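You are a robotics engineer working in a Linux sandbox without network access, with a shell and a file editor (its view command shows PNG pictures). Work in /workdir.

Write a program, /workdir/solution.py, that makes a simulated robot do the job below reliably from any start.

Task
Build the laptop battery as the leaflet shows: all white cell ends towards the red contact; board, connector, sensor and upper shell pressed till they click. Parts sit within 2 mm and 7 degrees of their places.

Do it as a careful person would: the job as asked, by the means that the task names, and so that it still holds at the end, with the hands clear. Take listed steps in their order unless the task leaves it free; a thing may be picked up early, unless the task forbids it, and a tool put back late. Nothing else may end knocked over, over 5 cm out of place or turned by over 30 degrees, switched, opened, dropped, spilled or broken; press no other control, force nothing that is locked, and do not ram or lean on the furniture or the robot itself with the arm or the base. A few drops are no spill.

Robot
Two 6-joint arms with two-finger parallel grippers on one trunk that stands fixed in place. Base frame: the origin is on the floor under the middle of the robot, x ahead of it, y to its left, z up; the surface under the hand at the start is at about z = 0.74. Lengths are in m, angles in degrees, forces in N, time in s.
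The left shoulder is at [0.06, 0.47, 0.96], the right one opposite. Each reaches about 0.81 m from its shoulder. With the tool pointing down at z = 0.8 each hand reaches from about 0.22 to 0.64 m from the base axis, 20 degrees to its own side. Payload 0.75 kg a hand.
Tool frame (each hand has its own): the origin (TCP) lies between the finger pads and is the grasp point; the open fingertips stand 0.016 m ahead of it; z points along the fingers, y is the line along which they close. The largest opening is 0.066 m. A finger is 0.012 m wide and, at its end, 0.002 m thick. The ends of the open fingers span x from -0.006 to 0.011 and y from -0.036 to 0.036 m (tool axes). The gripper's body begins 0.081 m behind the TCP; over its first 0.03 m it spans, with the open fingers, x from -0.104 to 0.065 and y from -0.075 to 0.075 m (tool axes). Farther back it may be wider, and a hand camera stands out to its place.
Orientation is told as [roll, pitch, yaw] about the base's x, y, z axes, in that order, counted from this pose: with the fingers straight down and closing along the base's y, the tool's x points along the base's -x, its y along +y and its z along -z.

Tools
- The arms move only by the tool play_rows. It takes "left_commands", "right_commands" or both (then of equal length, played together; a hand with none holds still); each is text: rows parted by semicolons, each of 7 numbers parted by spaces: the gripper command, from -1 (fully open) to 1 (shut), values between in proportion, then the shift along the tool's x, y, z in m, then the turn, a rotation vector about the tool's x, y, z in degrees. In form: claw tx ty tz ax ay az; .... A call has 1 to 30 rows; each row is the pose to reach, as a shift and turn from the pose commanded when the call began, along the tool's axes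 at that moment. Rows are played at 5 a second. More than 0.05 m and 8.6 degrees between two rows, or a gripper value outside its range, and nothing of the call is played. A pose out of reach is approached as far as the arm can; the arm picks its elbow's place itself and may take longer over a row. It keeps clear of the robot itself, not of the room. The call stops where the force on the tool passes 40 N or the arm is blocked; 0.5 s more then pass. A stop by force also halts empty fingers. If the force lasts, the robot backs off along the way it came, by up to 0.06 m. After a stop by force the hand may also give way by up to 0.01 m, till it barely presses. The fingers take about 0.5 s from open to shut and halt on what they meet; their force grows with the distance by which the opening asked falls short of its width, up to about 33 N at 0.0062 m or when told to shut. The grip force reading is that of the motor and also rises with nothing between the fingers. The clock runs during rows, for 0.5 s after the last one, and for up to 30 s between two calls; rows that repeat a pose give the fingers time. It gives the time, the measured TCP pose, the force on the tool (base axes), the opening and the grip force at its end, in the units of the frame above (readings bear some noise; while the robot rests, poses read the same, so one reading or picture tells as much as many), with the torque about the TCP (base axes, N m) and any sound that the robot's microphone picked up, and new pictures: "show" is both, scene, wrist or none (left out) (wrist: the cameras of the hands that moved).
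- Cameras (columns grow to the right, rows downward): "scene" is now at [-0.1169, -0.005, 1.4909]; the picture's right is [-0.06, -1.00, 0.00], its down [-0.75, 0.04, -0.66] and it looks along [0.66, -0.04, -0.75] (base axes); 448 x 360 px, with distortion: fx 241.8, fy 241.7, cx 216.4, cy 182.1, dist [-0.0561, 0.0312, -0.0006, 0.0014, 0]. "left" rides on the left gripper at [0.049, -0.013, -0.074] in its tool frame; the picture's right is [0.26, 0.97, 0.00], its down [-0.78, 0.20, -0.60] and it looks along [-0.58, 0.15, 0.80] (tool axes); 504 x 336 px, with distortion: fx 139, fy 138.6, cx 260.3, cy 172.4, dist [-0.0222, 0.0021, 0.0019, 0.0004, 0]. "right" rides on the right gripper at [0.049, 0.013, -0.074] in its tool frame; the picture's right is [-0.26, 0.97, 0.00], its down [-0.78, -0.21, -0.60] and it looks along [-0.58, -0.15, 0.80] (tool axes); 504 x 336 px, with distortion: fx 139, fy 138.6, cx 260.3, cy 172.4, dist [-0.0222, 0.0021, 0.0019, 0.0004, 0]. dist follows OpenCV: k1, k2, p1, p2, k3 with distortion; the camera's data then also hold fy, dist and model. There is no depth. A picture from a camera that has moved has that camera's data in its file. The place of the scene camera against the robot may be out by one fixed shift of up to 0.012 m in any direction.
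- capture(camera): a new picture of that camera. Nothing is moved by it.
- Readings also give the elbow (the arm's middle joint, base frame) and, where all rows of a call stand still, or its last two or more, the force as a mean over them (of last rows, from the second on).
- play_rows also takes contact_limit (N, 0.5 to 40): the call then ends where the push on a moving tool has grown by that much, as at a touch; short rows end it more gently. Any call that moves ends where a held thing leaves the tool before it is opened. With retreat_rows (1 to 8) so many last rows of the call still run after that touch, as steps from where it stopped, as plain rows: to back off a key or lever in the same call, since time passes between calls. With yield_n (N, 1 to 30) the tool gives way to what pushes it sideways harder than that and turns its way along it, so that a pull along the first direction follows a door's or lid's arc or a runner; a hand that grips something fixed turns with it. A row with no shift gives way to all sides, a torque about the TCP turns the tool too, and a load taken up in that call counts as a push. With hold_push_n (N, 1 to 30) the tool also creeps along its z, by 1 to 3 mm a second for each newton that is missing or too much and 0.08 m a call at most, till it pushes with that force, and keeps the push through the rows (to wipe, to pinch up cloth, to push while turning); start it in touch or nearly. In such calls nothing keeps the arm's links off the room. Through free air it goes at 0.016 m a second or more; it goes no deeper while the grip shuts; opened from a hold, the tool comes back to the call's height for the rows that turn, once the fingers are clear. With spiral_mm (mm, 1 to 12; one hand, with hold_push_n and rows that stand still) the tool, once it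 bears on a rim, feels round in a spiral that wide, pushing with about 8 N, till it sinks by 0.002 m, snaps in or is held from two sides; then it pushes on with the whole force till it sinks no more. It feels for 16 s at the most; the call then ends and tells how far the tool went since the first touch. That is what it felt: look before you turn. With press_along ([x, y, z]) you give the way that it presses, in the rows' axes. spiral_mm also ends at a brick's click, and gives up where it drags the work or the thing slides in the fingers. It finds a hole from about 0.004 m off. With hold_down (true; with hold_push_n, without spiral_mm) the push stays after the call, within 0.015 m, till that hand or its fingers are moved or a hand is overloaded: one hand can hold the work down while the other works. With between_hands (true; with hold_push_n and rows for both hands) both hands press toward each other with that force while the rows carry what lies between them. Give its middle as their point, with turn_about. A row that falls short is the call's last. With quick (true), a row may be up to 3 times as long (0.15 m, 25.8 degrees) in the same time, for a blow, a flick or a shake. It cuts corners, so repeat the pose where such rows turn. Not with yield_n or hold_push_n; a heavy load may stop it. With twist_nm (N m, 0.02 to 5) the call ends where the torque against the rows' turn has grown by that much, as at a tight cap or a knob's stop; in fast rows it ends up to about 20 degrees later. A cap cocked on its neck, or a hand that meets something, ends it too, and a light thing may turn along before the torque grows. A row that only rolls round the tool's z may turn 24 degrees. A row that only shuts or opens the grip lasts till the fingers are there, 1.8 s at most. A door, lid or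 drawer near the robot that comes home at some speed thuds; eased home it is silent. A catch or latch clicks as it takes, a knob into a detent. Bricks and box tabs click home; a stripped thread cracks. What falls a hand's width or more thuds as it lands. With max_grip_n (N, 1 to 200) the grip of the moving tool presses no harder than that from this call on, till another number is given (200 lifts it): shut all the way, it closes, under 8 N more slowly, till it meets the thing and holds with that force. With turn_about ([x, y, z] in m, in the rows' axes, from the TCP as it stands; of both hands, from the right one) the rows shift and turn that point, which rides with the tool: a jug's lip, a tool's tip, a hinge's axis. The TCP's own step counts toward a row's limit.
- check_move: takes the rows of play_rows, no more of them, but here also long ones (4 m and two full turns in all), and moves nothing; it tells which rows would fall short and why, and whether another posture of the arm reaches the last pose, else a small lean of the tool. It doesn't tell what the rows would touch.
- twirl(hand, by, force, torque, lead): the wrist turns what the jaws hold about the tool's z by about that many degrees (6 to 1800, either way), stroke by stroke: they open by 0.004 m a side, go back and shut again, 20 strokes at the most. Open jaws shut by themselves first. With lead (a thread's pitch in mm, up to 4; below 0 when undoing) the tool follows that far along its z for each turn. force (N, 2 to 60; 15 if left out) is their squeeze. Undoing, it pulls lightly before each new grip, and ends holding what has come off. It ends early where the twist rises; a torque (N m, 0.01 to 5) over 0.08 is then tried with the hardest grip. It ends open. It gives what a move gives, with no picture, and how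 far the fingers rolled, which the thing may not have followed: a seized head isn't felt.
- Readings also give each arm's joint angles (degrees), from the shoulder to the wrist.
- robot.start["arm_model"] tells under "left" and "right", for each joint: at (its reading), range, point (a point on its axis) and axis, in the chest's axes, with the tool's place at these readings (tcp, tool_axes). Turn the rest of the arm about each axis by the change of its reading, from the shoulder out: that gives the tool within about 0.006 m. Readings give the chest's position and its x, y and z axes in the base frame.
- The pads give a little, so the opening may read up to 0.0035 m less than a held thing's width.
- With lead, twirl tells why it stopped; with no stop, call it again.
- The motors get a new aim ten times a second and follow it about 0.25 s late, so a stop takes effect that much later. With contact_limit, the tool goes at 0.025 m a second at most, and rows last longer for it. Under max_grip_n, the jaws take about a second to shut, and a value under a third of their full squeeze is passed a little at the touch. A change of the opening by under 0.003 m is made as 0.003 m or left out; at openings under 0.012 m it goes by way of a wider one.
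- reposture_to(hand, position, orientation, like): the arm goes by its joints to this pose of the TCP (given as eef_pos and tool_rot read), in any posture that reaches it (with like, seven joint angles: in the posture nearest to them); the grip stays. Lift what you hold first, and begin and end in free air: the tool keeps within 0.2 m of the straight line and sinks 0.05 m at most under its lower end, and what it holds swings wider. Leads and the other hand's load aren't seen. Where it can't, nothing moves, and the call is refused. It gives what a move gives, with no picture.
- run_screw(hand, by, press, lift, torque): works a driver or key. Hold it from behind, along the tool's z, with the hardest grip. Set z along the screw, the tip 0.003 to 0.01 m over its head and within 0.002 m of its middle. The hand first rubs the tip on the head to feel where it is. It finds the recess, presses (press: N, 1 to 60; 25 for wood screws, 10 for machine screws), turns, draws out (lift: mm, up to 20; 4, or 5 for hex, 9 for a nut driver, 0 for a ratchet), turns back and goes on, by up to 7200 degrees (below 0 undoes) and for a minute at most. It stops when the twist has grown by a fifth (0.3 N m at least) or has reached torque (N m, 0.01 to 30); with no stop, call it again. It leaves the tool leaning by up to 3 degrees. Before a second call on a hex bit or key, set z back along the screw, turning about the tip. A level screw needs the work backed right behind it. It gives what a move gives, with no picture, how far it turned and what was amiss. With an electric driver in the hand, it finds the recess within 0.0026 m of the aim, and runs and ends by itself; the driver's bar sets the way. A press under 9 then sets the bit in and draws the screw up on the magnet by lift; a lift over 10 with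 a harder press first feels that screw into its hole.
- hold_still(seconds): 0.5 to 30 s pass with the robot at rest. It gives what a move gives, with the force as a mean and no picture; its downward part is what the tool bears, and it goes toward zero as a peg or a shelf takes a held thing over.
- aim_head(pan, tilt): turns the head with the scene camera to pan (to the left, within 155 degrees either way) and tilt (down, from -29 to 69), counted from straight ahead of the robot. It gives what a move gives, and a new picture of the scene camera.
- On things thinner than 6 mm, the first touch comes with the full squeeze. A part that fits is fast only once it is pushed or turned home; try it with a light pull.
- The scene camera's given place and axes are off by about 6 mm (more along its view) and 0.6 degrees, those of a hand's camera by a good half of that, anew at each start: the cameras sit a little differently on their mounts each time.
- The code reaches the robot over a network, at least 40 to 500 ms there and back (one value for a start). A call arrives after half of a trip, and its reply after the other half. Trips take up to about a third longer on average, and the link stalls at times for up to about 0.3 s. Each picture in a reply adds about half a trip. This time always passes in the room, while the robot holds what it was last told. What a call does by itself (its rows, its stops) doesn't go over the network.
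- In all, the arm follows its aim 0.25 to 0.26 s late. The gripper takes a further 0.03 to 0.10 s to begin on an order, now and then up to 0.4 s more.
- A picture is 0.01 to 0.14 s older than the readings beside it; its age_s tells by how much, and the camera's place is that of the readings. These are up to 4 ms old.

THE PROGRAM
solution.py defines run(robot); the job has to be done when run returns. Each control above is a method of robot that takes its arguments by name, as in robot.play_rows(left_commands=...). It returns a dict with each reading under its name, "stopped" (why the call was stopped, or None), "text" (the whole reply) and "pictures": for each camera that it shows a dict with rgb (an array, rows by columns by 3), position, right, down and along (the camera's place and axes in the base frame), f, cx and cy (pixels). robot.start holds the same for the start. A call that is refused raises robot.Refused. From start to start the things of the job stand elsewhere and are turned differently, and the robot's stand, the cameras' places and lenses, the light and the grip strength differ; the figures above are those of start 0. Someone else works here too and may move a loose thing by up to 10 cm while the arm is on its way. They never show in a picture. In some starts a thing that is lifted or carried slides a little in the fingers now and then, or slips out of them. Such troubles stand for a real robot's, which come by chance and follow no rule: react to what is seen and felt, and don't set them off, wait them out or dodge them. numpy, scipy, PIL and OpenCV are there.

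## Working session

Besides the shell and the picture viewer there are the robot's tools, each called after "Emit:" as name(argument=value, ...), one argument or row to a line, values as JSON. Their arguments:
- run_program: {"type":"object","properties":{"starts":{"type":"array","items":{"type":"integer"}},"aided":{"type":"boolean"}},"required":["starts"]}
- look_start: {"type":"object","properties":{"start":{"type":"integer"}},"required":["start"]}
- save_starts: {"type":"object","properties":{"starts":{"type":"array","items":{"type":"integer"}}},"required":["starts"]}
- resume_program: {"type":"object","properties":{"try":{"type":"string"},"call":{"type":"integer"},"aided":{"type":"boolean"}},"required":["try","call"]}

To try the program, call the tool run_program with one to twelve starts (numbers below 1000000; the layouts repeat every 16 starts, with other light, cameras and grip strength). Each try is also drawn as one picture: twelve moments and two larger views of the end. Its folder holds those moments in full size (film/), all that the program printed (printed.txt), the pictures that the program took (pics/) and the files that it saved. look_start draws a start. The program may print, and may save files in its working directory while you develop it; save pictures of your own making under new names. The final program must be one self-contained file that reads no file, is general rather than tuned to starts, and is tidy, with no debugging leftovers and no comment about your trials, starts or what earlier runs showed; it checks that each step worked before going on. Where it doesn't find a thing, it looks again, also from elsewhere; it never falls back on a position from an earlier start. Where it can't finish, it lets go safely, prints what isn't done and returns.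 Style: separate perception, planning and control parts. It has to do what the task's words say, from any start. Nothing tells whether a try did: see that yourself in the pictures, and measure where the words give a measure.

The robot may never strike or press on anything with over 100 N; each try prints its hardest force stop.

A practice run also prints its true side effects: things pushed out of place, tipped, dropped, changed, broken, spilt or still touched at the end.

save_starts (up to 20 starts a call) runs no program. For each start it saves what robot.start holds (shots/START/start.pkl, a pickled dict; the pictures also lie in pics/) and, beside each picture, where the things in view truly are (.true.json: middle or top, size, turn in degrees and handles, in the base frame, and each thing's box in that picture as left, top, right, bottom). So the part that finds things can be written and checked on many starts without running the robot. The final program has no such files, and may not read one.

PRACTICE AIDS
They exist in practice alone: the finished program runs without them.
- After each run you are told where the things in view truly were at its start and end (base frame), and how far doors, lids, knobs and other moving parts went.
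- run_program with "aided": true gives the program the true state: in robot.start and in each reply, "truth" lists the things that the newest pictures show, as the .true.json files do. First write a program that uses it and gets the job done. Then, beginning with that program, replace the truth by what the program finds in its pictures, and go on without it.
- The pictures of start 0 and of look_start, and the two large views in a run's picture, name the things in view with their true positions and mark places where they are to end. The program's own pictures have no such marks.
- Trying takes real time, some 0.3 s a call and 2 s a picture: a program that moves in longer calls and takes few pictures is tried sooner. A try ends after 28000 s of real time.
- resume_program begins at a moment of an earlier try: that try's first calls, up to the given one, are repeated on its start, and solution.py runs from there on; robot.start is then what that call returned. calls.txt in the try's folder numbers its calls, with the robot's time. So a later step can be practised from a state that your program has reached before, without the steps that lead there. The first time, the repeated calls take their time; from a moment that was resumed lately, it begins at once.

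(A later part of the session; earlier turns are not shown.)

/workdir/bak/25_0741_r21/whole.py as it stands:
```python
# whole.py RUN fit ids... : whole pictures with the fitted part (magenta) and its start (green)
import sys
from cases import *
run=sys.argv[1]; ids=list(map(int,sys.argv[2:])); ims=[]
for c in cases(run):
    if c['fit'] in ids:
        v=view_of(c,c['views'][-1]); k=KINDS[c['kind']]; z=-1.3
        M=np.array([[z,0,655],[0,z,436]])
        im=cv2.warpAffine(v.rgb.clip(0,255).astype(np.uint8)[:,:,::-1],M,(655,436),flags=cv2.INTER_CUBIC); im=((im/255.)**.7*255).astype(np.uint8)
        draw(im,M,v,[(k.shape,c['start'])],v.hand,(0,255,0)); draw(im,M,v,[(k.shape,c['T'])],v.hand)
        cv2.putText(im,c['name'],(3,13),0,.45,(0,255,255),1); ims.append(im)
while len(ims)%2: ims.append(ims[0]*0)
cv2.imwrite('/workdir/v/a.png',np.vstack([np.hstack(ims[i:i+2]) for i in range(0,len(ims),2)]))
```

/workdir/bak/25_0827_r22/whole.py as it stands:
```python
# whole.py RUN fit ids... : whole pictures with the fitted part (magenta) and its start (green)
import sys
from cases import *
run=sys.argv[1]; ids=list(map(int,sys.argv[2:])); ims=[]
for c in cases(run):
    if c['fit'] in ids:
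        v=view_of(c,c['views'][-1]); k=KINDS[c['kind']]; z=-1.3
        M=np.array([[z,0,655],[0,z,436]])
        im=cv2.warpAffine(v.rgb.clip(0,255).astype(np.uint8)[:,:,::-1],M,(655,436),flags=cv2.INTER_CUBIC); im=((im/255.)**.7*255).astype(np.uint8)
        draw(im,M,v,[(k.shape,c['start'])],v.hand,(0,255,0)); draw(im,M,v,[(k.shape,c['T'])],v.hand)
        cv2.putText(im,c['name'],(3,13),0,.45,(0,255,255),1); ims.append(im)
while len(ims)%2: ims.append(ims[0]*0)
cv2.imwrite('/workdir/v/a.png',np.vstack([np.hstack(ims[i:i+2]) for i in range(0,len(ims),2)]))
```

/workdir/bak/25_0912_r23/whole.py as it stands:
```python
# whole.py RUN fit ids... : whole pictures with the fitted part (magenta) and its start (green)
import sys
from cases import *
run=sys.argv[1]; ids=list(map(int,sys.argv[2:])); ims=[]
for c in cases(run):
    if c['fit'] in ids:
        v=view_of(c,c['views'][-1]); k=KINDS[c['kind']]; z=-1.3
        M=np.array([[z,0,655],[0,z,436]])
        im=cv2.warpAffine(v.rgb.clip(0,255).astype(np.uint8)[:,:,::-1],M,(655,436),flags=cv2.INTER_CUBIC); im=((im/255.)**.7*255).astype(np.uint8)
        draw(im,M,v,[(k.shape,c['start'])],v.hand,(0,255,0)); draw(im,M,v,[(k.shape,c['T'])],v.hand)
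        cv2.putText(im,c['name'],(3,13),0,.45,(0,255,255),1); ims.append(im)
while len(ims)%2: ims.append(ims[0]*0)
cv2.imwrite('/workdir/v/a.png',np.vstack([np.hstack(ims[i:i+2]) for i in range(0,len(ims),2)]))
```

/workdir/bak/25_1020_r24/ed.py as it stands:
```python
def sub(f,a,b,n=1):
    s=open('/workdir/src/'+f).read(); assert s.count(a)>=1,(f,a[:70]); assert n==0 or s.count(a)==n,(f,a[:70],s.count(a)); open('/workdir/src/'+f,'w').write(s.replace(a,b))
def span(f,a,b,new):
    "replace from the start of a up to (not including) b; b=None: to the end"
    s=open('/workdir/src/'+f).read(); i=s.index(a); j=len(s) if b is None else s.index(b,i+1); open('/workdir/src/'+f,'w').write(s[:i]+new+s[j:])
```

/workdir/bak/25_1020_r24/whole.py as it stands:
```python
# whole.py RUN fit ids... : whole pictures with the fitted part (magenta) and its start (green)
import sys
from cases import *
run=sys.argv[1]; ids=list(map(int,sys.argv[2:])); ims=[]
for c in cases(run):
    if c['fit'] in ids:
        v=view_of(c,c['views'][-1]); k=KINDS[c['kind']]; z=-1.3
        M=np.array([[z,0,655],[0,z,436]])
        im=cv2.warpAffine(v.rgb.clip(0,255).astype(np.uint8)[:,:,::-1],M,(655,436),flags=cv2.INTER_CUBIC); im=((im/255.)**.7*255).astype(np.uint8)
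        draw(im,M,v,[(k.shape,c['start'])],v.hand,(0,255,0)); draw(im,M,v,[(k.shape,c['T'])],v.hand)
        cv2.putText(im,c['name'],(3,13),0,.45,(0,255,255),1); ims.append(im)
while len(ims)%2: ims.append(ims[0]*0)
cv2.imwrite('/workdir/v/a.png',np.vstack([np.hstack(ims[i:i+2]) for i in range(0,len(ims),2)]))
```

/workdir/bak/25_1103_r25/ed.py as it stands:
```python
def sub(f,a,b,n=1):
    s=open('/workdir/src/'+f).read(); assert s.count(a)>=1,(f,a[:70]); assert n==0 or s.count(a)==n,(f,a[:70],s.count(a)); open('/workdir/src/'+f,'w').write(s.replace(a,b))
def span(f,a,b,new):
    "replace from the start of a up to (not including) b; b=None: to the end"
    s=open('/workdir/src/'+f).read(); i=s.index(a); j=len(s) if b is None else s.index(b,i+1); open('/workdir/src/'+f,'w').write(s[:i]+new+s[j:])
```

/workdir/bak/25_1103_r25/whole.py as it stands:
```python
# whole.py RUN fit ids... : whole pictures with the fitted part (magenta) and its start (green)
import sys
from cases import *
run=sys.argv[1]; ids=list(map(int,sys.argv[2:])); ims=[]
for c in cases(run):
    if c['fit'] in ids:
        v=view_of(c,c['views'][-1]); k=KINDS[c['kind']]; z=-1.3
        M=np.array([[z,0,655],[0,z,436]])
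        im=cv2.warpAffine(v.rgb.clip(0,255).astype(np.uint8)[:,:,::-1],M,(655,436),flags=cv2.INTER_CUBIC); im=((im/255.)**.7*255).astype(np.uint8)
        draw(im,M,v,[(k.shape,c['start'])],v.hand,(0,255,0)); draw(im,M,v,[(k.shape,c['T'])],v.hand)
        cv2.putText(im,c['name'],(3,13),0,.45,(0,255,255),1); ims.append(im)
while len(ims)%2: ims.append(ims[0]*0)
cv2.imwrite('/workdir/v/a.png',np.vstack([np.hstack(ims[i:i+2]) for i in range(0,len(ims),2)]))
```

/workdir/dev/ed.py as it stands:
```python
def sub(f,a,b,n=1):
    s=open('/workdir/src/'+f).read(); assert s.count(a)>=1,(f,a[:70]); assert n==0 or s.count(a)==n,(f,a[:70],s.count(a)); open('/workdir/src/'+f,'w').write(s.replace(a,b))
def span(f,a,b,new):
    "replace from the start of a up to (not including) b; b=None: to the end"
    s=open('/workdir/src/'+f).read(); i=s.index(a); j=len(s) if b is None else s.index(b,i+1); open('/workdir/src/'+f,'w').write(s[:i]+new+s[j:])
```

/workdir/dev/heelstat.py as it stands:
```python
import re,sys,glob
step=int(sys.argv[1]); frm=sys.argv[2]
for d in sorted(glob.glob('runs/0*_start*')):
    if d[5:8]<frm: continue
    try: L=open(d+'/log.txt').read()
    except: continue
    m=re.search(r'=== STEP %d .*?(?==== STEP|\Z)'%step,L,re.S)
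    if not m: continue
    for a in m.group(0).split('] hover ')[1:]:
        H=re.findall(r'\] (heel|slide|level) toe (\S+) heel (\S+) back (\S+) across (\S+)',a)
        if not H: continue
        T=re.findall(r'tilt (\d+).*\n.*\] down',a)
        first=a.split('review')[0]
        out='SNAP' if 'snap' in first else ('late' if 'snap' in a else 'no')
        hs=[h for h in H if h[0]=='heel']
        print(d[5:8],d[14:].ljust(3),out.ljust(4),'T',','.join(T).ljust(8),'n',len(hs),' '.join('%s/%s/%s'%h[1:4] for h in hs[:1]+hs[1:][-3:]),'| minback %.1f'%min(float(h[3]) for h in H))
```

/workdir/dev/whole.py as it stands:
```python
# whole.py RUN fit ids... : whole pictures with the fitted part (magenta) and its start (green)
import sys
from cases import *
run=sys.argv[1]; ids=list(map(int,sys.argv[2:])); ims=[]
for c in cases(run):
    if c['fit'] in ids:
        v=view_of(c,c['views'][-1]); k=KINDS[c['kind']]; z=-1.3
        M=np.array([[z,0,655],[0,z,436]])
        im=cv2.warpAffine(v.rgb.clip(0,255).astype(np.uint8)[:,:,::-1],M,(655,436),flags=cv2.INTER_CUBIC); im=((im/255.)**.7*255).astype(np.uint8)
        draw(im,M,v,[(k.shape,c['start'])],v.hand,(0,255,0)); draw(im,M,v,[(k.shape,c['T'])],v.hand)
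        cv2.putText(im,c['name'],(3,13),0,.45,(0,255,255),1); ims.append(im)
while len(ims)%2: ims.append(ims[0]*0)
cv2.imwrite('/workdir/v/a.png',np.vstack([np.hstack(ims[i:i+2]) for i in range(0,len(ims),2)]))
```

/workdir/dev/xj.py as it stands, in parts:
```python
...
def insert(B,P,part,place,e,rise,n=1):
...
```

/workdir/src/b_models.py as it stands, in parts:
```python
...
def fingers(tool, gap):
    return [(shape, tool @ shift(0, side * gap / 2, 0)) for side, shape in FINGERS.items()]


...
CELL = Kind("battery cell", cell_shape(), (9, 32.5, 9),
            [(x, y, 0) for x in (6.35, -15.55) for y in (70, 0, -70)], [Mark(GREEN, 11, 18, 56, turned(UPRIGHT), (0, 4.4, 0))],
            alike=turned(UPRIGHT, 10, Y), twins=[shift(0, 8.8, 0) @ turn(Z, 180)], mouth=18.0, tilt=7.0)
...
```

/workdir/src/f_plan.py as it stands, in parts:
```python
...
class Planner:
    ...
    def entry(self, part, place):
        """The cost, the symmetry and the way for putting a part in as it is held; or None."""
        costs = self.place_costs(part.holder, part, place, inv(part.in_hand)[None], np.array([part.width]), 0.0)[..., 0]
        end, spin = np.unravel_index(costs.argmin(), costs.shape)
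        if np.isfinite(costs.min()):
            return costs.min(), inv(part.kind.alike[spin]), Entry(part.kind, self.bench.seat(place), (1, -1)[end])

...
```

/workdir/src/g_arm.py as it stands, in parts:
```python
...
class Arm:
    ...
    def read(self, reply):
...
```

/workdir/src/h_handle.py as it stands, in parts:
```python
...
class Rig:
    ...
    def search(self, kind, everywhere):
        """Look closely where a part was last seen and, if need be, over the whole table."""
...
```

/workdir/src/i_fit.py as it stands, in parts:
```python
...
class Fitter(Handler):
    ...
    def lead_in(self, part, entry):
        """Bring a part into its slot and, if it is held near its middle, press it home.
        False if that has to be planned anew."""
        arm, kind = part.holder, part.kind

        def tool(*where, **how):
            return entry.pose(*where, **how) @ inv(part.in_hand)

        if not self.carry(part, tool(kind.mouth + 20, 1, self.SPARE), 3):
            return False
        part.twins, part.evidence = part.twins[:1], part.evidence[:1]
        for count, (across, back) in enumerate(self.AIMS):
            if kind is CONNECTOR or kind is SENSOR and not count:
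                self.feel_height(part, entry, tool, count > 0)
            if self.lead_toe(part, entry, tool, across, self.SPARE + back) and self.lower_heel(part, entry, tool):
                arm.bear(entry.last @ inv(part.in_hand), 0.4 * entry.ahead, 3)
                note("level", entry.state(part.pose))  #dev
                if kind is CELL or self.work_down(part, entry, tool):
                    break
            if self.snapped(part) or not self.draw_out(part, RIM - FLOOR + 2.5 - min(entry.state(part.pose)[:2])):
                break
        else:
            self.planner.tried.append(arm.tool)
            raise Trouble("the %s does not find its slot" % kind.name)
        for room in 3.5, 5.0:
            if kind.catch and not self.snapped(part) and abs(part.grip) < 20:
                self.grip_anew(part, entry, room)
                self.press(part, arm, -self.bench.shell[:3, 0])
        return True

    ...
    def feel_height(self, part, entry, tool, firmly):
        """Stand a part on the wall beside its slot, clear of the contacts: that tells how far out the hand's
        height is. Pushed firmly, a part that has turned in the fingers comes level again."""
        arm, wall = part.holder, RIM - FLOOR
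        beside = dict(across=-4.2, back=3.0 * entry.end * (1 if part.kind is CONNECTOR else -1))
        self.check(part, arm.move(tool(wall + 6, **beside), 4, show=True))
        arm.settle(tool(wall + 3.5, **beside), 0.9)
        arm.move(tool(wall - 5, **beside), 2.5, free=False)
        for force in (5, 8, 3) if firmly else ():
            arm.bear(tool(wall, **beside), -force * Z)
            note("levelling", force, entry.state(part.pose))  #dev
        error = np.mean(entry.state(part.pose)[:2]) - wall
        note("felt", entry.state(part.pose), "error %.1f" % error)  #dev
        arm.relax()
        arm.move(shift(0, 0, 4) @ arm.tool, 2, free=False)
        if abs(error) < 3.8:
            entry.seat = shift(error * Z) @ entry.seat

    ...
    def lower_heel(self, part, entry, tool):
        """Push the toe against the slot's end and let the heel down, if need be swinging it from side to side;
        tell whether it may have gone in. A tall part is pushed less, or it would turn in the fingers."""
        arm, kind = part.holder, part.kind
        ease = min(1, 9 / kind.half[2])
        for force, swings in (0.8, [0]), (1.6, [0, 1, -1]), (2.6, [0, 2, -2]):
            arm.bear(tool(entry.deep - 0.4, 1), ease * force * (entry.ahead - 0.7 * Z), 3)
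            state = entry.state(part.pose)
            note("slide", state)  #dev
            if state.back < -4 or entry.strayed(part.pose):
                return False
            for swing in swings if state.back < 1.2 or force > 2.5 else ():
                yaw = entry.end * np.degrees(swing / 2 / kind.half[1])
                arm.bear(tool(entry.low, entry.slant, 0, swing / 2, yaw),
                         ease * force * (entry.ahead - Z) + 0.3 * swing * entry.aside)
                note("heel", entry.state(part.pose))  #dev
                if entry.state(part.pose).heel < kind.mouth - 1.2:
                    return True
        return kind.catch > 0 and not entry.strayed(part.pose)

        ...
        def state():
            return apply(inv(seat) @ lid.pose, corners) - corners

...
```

```bash
cd /workdir && for k in 4 6; do echo "step $k"; python3 dev/heelstat.py $k 020 | awk '{print $3, $NF}' | sort -k1,1 -k2,2n | awk '{a[$1]=a[$1]" "$2} END{for(k in a) print k":"a[k]}'; done; python3 - <<'E'
import re,glob,collections
import numpy as np
for steps,name in (((0,1,2,3),'contacts'),((7,8,9,10,11,12),'cells')):
    good=[];bad=[]
    for d in sorted(glob.glob('/workdir/runs/0*_start*')):
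        if d[14:17]<'020': continue
        try: L=open(d+'/log.txt').read()
        except: continue
        for step in steps:
            m=re.search(r'=== STEP %d .*?(?==== STEP|\Z)'%step,L,re.S)
            if not m: continue
            A=m.group(0).split('] hover ')[1:]
            for i,a in enumerate(A):
                H=re.findall(r'\] (heel|slide|level) toe (\S+) heel (\S+) back (\S+) across (\S+)',a)
                if H: (good if i==len(A)-1 else bad).append(min(float(h[3]) for h in H))
    print(name,len(good),'good lowest',sorted(good)[:14],'bad',sorted(bad))
E
```

```text
step 4
no: -6.9 -5.7 -5.5 -2.0 -1.6
late: -1.2 -1.2 -1.2 -1.1 -0.9 -0.6 -0.5 -0.4 -0.3 -0.2 0.1 0.4
SNAP: -1.7 -1.4 -1.2 -1.2 -1.2 -1.1 -1.1 -1.1 -1.1 -1.0 -1.0 -1.0 -1.0 -1.0 -0.9 -0.9 -0.9 -0.9 -0.9 -0.9 -0.9 -0.8 -0.8 -0.7 -0.7 -0.7 -0.6 -0.6 -0.6 -0.6 -0.6 -0.5 -0.4 -0.4 -0.4 0.0
step 6
no: -0.5 -0.4 0.5 0.7 1.3 1.5
SNAP: -1.8 -1.7 -1.5 -1.3 -1.2 -1.1 -1.0 -1.0 -0.8 -0.7 -0.6 -0.4 -0.4 -0.3 -0.3 -0.3 -0.3 -0.3 -0.2 -0.1 -0.1 -0.1 -0.1 -0.0 0.1 0.1 0.2 0.2 0.2 0.3 0.4 0.4 0.6 0.6 0.6 0.8 0.8 0.9
contacts 207 good lowest [-3.2, -3.0, -1.9, -1.7, -1.6, -1.6, -1.6, -1.6, -1.6, -1.6, -1.6, -1.6, -1.5, -1.5] bad [-3.5, -3.4, -3.3, -3.3, -3.2, -3.1, -2.8, -2.0, -1.8, -1.5, -1.3, -1.2, -0.9, -0.8, -0.1, 0.0, 2.9]
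cells 227 good lowest [-4.1, -4.1, -4.0, -4.0, -4.0, -3.9, -3.9, -3.9, -3.9, -3.9, -3.9, -3.9, -3.9, -3.8] bad [-4.9, -4.4, -4.3, -4.3, -4.2, -4.2, -4.1, -4.1, -4.0]
```

```bash
cd /workdir && python3 - <<'E'
import sys; sys.path.insert(0,'dev')
from ed import *
sub('i_fit.py', "for force in (5, 8, 3) if firmly else ():", "for force in (5, 8) if firmly else ():")
sub('i_fit.py', '''        tell whether it may have gone in. A tall part is pushed less, or it would turn in the fingers."""
        arm, kind = part.holder, part.kind
        ease = min(1, 9 / kind.half[2])
''', '''        tell whether it may have gone in. It has not if the toe rides out over that end.
        A tall part is pushed less, or it would turn in the fingers."""
        arm, kind = part.holder, part.kind
        ease, ends = min(1, 9 / kind.half[2]), []
''')
sub('i_fit.py', '''                return False
            for swing in swings''', '''                return False
            ends.append(min(state.back, 0))
            for swing in swings''')
sub('i_fit.py', '''                if entry.state(part.pose).heel < kind.mouth - 1.2:
''', '''                if kind is not CELL and entry.state(part.pose).back < ends[0] - 2.6:
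                    return False
                if entry.state(part.pose).heel < kind.mouth - 1.2:
''')
E
grep -B22 -A14 "STOPPED" runs/025_start148/log.txt | grep -v "fit .* shell\|truth\|pins\|window" | cut -c1-160
```

```text
[201 459]  fit 117 lying control board agr 0.33 len 245 [-5.2 -4.1 -0.5 0.2 0.1 -2.6] share 0.64 [0.0 -118.9]
[202 462]  fit 118 lying control board agr 0.28 len 609 [4.9 2.2 -1.6 0.8 -0.3 -0.0] share 0.66 [0.0 -218.3]
[202 462]  fit 119 lying control board agr 0.28 len 606 [7.5 3.1 2.1 0.3 0.8 0.0] share 0.65 [0.0 -225.5]
[209 470] at the grasp right [-1.2 -0.6 -0.7]
[210 472] gap 0.0 of 18.0
[210 472] TROUBLE the fingers have not got the control board
[212 475] plan control board 9.8 (right,False) (left,True) [525.3 -160.0 745.2]
[213 479]  fit 120 lying control board agr 0.33 len 810 [7.8 1.5 -0.7 2.6 0.8 4.9] share 0.89 [0.0]
[213 479]  fit 121 lying control board agr 0.33 len 807 [7.8 1.5 1.3 1.6 0.9 4.9] share 0.88 [0.0]
[213 479]  fit 122 lying control board agr 0.22 len 863 [16.3 1.8 1.3 1.5 0.5 5.1] share 0.55 [0.0]
[213 479]  fit 123 lying control board agr 0.22 len 863 [-2.3 -5.5 1.3 1.5 0.5 5.1] share 0.55 [0.0]
[213 479]  fit 124 lying control board agr 0.33 len 807 [-10.9 -5.8 1.3 1.5 0.9 4.9] share 0.88 [0.0]
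[213 479]  fit 125 lying control board agr 0.20 len 666 [-0.7 1.1 0.9 0.8 0.3 5.0] share 0.61 [0.0]
[214 482] STOPPED stopped in row 5 (right hand): the force on the tool passed its limit at 40 N (the readings are from after the stop); the commanded pose is no
[214 482] TROUBLE the right arm was stopped
[217 486] plan control board 13.6 (right,False) (left,True) [533.1 -158.6 744.4]
[217 486] pull right [482.8 -161.7 760.6] [0.0 0.3 -1.0] [28.0 -56.4 -0.0]
[219 495]  fit 126 lying control board agr 0.33 len 860 [-0.4 -0.4 -0.1 3.0 1.1 -0.1] share 0.85 [0.0]
[219 495]  fit 127 lying control board agr 0.45 len 1143 [-0.4 -0.5 1.4 -1.0 -0.4 -0.1] share 0.84 [0.0]
[224 506] pulled [18.4 -33.7 2.3]
[228 511]  fit 128 lying control board agr 0.06 len 871 [-3.1 8.3 -2.9 -4.8 0.7 -23.8] share 0.34 [0.0]
[228 511]  fit 129 lying control board agr 0.07 len 878 [-5.1 6.7 -0.4 -0.3 -0.3 -23.2] share 0.30 [0.0]
[228 511]  fit 130 lying control board agr 0.03 len 525 [7.7 11.9 0.1 -0.3 -0.7 6.6] share -0.29 [0.0]
```

```bash
cd /workdir && sed -n '/STEP 4/,/STEP 5/p' runs/025_start148/log.txt | grep -v "fit .* shell\|pins\|window" | cut -c1-150 | head -70; for r in runs/0[12]*_start{36,68,116,132}; do [ -f $r/log.txt ] && echo $r && sed -n '/STEP 4/,/STEP 5/p' $r/log.txt | grep "plan\|TROUBLE\|pull\|gap" | cut -c1-110 | head -8; done 2>/dev/null | tail -50
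```

```text
[197 446] === STEP 4 control board cpu 82
[197 446] plan control board 8.4 (right,False) (left,True) [499.2 -170.7 743.1]
[201 459]  fit 112 lying control board agr 0.28 len 283 [18.7 7.5 4.8 0.6 2.1 -2.6] share 0.63 [0.0 -68.9]
[201 459]    truth lying err [-10.2 -5.2 4.9] tool [5.5 -0.6 -11.1] start off 31.5 tilt 93 
[201 459]  fit 113 lying control board agr 0.19 len 348 [1.4 0.4 -0.0 -0.1 0.4 -2.6] share 0.04 [0.0 -67.8]
[201 459]    truth lying err [-27.4 -12.3 0.1] tool [22.8 -0.2 -19.5] start off 31.5 tilt 93 
[201 459]  fit 114 lying control board agr 0.08 len 479 [8.1 3.5 0.6 -0.7 0.1 -0.2] share -0.60 [0.0 -46.1]
[201 459]    truth lying err [-57.3 -25.5 0.7] tool [47.3 -0.3 -41.2] start off 71.5 tilt 93 UNSEEN
[201 459]  fit 115 lying control board agr 0.08 len 463 [-6.6 -3.6 -0.6 -0.5 0.4 0.3] share -0.55 [0.0 -46.5]
[201 459]    truth lying err [-53.7 -24.4 -0.5] tool [45.3 -0.8 -37.8] start off 51.5 tilt 93 UNSEEN
[201 459]  fit 116 lying control board agr 0.33 len 248 [10.4 3.0 0.6 0.1 0.3 -2.5] share 0.64 [0.0 -119.0]
[201 459]    truth lying err [-0.2 -1.5 0.7] tool [0.1 -1.3 -1.0] start off 11.5 tilt 93 
[201 459]  fit 117 lying control board agr 0.33 len 245 [-5.2 -4.1 -0.5 0.2 0.1 -2.6] share 0.64 [0.0 -118.9]
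[201 459]    truth lying err [2.5 -0.5 -0.4] tool [-1.4 -1.5 1.6] start off 8.5 tilt 93 
[202 462]  fit 118 lying control board agr 0.28 len 609 [4.9 2.2 -1.6 0.8 -0.3 -0.0] share 0.66 [0.0 -218.3]
[202 462]    truth lying err [-5.2 -2.9 3.3] tool [2.6 -0.7 -6.3] start off 12.4 tilt 93 
[202 462]  fit 119 lying control board agr 0.28 len 606 [7.5 3.1 2.1 0.3 0.8 0.0] share 0.65 [0.0 -225.5]
[202 462]    truth lying err [-2.7 -2.0 2.2] tool [1.2 -0.9 -3.7] start off 11.4 tilt 93 
[209 470] at the grasp right [-1.2 -0.6 -0.7]
[210 472] gap 0.0 of 18.0
[210 472] TROUBLE the fingers have not got the control board
[212 475] plan control board 9.8 (right,False) (left,True) [525.3 -160.0 745.2]
[213 479]  fit 120 lying control board agr 0.33 len 810 [7.8 1.5 -0.7 2.6 0.8 4.9] share 0.89 [0.0]
[213 479]    truth lying err [2.1 0.5 1.5] tool [-2.1 -0.3 -1.5] start off 6.2 tilt 93 
[213 479]  fit 121 lying control board agr 0.33 len 807 [7.8 1.5 1.3 1.6 0.9 4.9] share 0.88 [0.0]
[213 479]    truth lying err [2.1 0.4 1.4] tool [-2.1 -0.4 -1.4] start off 5.8 tilt 93 
[213 479]  fit 122 lying control board agr 0.22 len 863 [16.3 1.8 1.3 1.5 0.5 5.1] share 0.55 [0.0]
[213 479]    truth lying err [-26.6 -13.8 1.4] tool [29.8 -3.3 -0.9] start off 45.7 tilt 93 
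[213 479]  fit 123 lying control board agr 0.22 len 863 [-2.3 -5.5 1.3 1.5 0.5 5.1] share 0.55 [0.0]
[213 479]    truth lying err [-26.6 -13.8 1.4] tool [29.8 -3.3 -0.9] start off 25.7 tilt 93 
[213 479]  fit 124 lying control board agr 0.33 len 807 [-10.9 -5.8 1.3 1.5 0.9 4.9] share 0.88 [0.0]
[213 479]    truth lying err [2.1 0.4 1.4] tool [-2.1 -0.4 -1.4] start off 14.4 tilt 93 
[213 479]  fit 125 lying control board agr 0.20 len 666 [-0.7 1.1 0.9 0.8 0.3 5.0] share 0.61 [0.0]
[213 479]    truth lying err [30.9 14.7 1.0] tool [-34.1 2.6 -1.5] start off 34.4 tilt 93 
[214 482] STOPPED stopped in row 5 (right hand): the force on the tool passed its limit at 40 N (the readings are from after the stop); the commanded 
[214 482] TROUBLE the right arm was stopped
[217 486] plan control board 13.6 (right,False) (left,True) [533.1 -158.6 744.4]
[217 486] pull right [482.8 -161.7 760.6] [0.0 0.3 -1.0] [28.0 -56.4 -0.0]
[219 495]  fit 126 lying control board agr 0.33 len 860 [-0.4 -0.4 -0.1 3.0 1.1 -0.1] share 0.85 [0.0]
[219 495]    truth lying err [1.7 -0.0 1.2] tool [1.1 1.3 -1.2] start off 2.5 tilt 93 
[219 495]  fit 127 lying control board agr 0.45 len 1143 [-0.4 -0.5 1.4 -1.0 -0.4 -0.1] share 0.84 [0.0]
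[219 495]    truth lying err [1.7 -0.0 1.5] tool [1.1 1.3 -1.4] start off 2.1 tilt 93 
[224 506] pulled [18.4 -33.7 2.3]
[228 511]  fit 128 lying control board agr 0.06 len 871 [-3.1 8.3 -2.9 -4.8 0.7 -23.8] share 0.34 [0.0]
[228 511]    truth lying err [4.9 -4.1 -2.3] tool [-2.0 6.4 1.3] start off 14.7 tilt 93 
[228 511]  fit 129 lying control board agr 0.07 len 878 [-5.1 6.7 -0.4 -0.3 -0.3 -23.2] share 0.30 [0.0]
[228 511]    truth lying err [2.8 -5.7 -0.3] tool [-3.8 5.1 -1.1] start off 14.7 tilt 93 
[228 511]  fit 130 lying control board agr 0.03 len 525 [7.7 11.9 0.1 -0.3 -0.7 6.6] share -0.29 [0.0]
[228 511]    truth lying err [-1.3 -36.8 0.2] tool [-32.3 14.8 -9.5] start off 49.5 tilt 93 UNSEEN
[228 511]  fit 131 lying control board agr 0.06 len 888 [3.8 25.2 -0.4 -0.4 -0.5 -23.4] share 0.34 [0.0]
[228 511]    truth lying err [3.3 -5.4 -0.3] tool [-3.2 5.3 -1.0] start off 30.5 tilt 93 
[228 511]  fit 132 lying control board agr 0.47 len 1244 [-15.0 -5.4 1.4 -1.2 -1.0 -31.9] share 0.83 [0.0]
[228 511]    truth lying err [1.3 0.4 1.5] tool [1.3 0.9 -1.3] start off 17.3 tilt 93 
[228 511]  fit 133 lying control board agr 0.46 len 953 [3.3 -6.1 1.8 -1.0 -0.7 -32.0] share 0.76 [0.0]
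[228 511]    truth lying err [28.0 17.8 1.9] tool [28.3 17.2 3.2] start off 34.4 tilt 93 
[228 511] plan control board 11.9 (right,False) (left,True) [538.3 -169.6 744.5]
[230 519]  fit 134 lying control board agr 0.31 len 639 [0.5 -0.0 -0.1 2.8 1.9 0.1] share 0.80 [0.0]
[230 519]    truth lying err [1.9 0.3 1.4] tool [-1.5 -0.8 -1.7] start off 2.0 tilt 93 
[230 519]  fit 135 lying control board agr 0.31 len 638 [0.6 -0.0 1.0 0.7 0.4 0.2] share 0.80 [0.0]
[230 519]    truth lying err [1.9 0.3 1.1] tool [-1.6 -0.8 -1.4] start off 1.4 tilt 93 
[230 519]  fit 136 lying control board agr 0.16 len 724 [7.4 4.3 0.7 0.3 -0.2 0.2] share 0.29 [0.0]
[230 519]    truth lying err [-24.8 -17.3 0.8] tool [29.8 -1.0 4.7] start off 38.7 tilt 93 
[230 519]  fit 137 lying control board agr 0.16 len 723 [-9.3 -6.7 0.6 0.3 -0.3 0.3] share 0.30 [0.0]
[230 519]    truth lying err [-24.7 -17.3 0.7] tool [29.7 -1.0 4.8] start off 18.7 tilt 93 
[230 519]  fit 138 lying control board agr 0.31 len 638 [-16.2 -11.0 1.0 0.7 0.4 0.2] share 0.80 [0.0]
[230 519]    truth lying err [1.9 0.3 1.1] tool [-1.6 -0.8 -1.4] start off 21.3 tilt 93 
[230 519]  fit 139 lying control board agr 0.19 len 548 [-6.0 -4.2 0.6 0.2 -0.1 0.3] share 0.48 [0.0]
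[230 519]    truth lying err [28.9 18.0 0.7] tool [-33.4 -0.7 -6.8] start off 41.3 tilt 93 
[231 521]  fit 140 lying control board agr 0.31 len 1382 [-0.0 0.1 0.2 1.3 1.3 -0.0] share 0.74 [0.0]
[231 521]    truth lying err [1.9 0.4 1.4] tool [-1.6 -0.7 -1.7] start off 2.2 tilt 93 
runs/014_start36
[442 1038] plan control board 10.9 (right,False) (left,True) [484.2 -168.2 742.0]
[445 1050] TROUBLE the control board is not where it was seen
[457 1084] plan control board 11.0 (right,False) (left,True) [514.4 -155.6 742.0]
[471 1131] TROUBLE the fingers do not get to the control board
[473 1135] plan control board 11.6 (right,False) (left,True) [513.0 -155.0 743.0]
[494 1208] TROUBLE the fingers do not get to the control board
[496 1212] plan control board 11.7 (right,False) (left,True) [513.0 -155.0 743.0]
[517 1282] TROUBLE the fingers do not get to the control board
runs/017_start68
[296 616] plan control board 9.3 (right,False) (left,True) [499.2 -163.2 743.1]
[302 630] gap 17.8 of 18.0
[303 632] plan control board 3.3 (right,False) (left,True) [505.6 -162.6 770.8]
[315 660] gap 4.1 of 6.2
[320 670] plan control board 0.6 (left,False) [392.0 34.5 842.6]
runs/022_start116
[201 535] plan control board 8.9 (right,False) (left,True) [496.7 -170.7 743.1]
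[213 561] gap 17.5 of 18.0
[214 563] plan control board 2.9 (right,False) (left,True) [499.2 -171.1 766.2]
[224 588] gap 0.5 of 6.2
[224 588] TROUBLE the fingers have not got the control board
[227 594] plan control board 3.5 (right,False) (left,True) [381.6 46.4 865.2]
[236 617] gap 4.1 of 6.2
[241 628] plan control board 0.5 (left,False) [380.7 46.8 844.6]
runs/023_start132
[201 463] plan control board 8.1 (right,False) (left,True) [504.2 -170.7 743.1]
[214 487] gap 17.5 of 18.0
[215 489] plan control board 2.9 (right,False) (left,True) [506.3 -170.6 767.9]
[225 512] gap 4.1 of 6.2
[230 521] plan control board 0.5 (left,False) [386.7 45.4 845.6]
```

```bash
cd /workdir && dev/py dev/whole.py 025_start148 112 118 120 126 && echo done
```

```text
done
```

View /workdir/v/a.png

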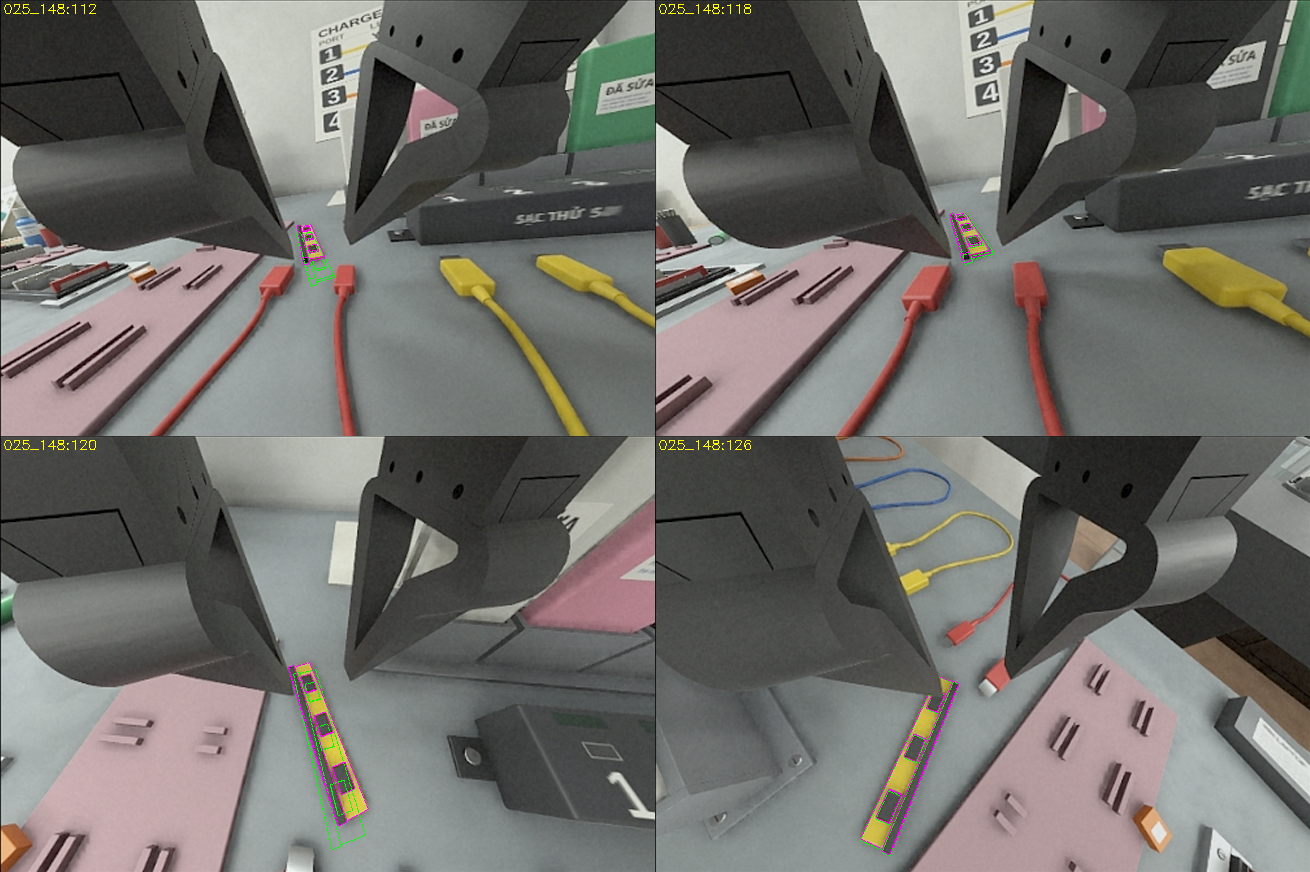

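```bash
cd /workdir && dev/save r26; dev/build && echo ok
```

```text
ok
```

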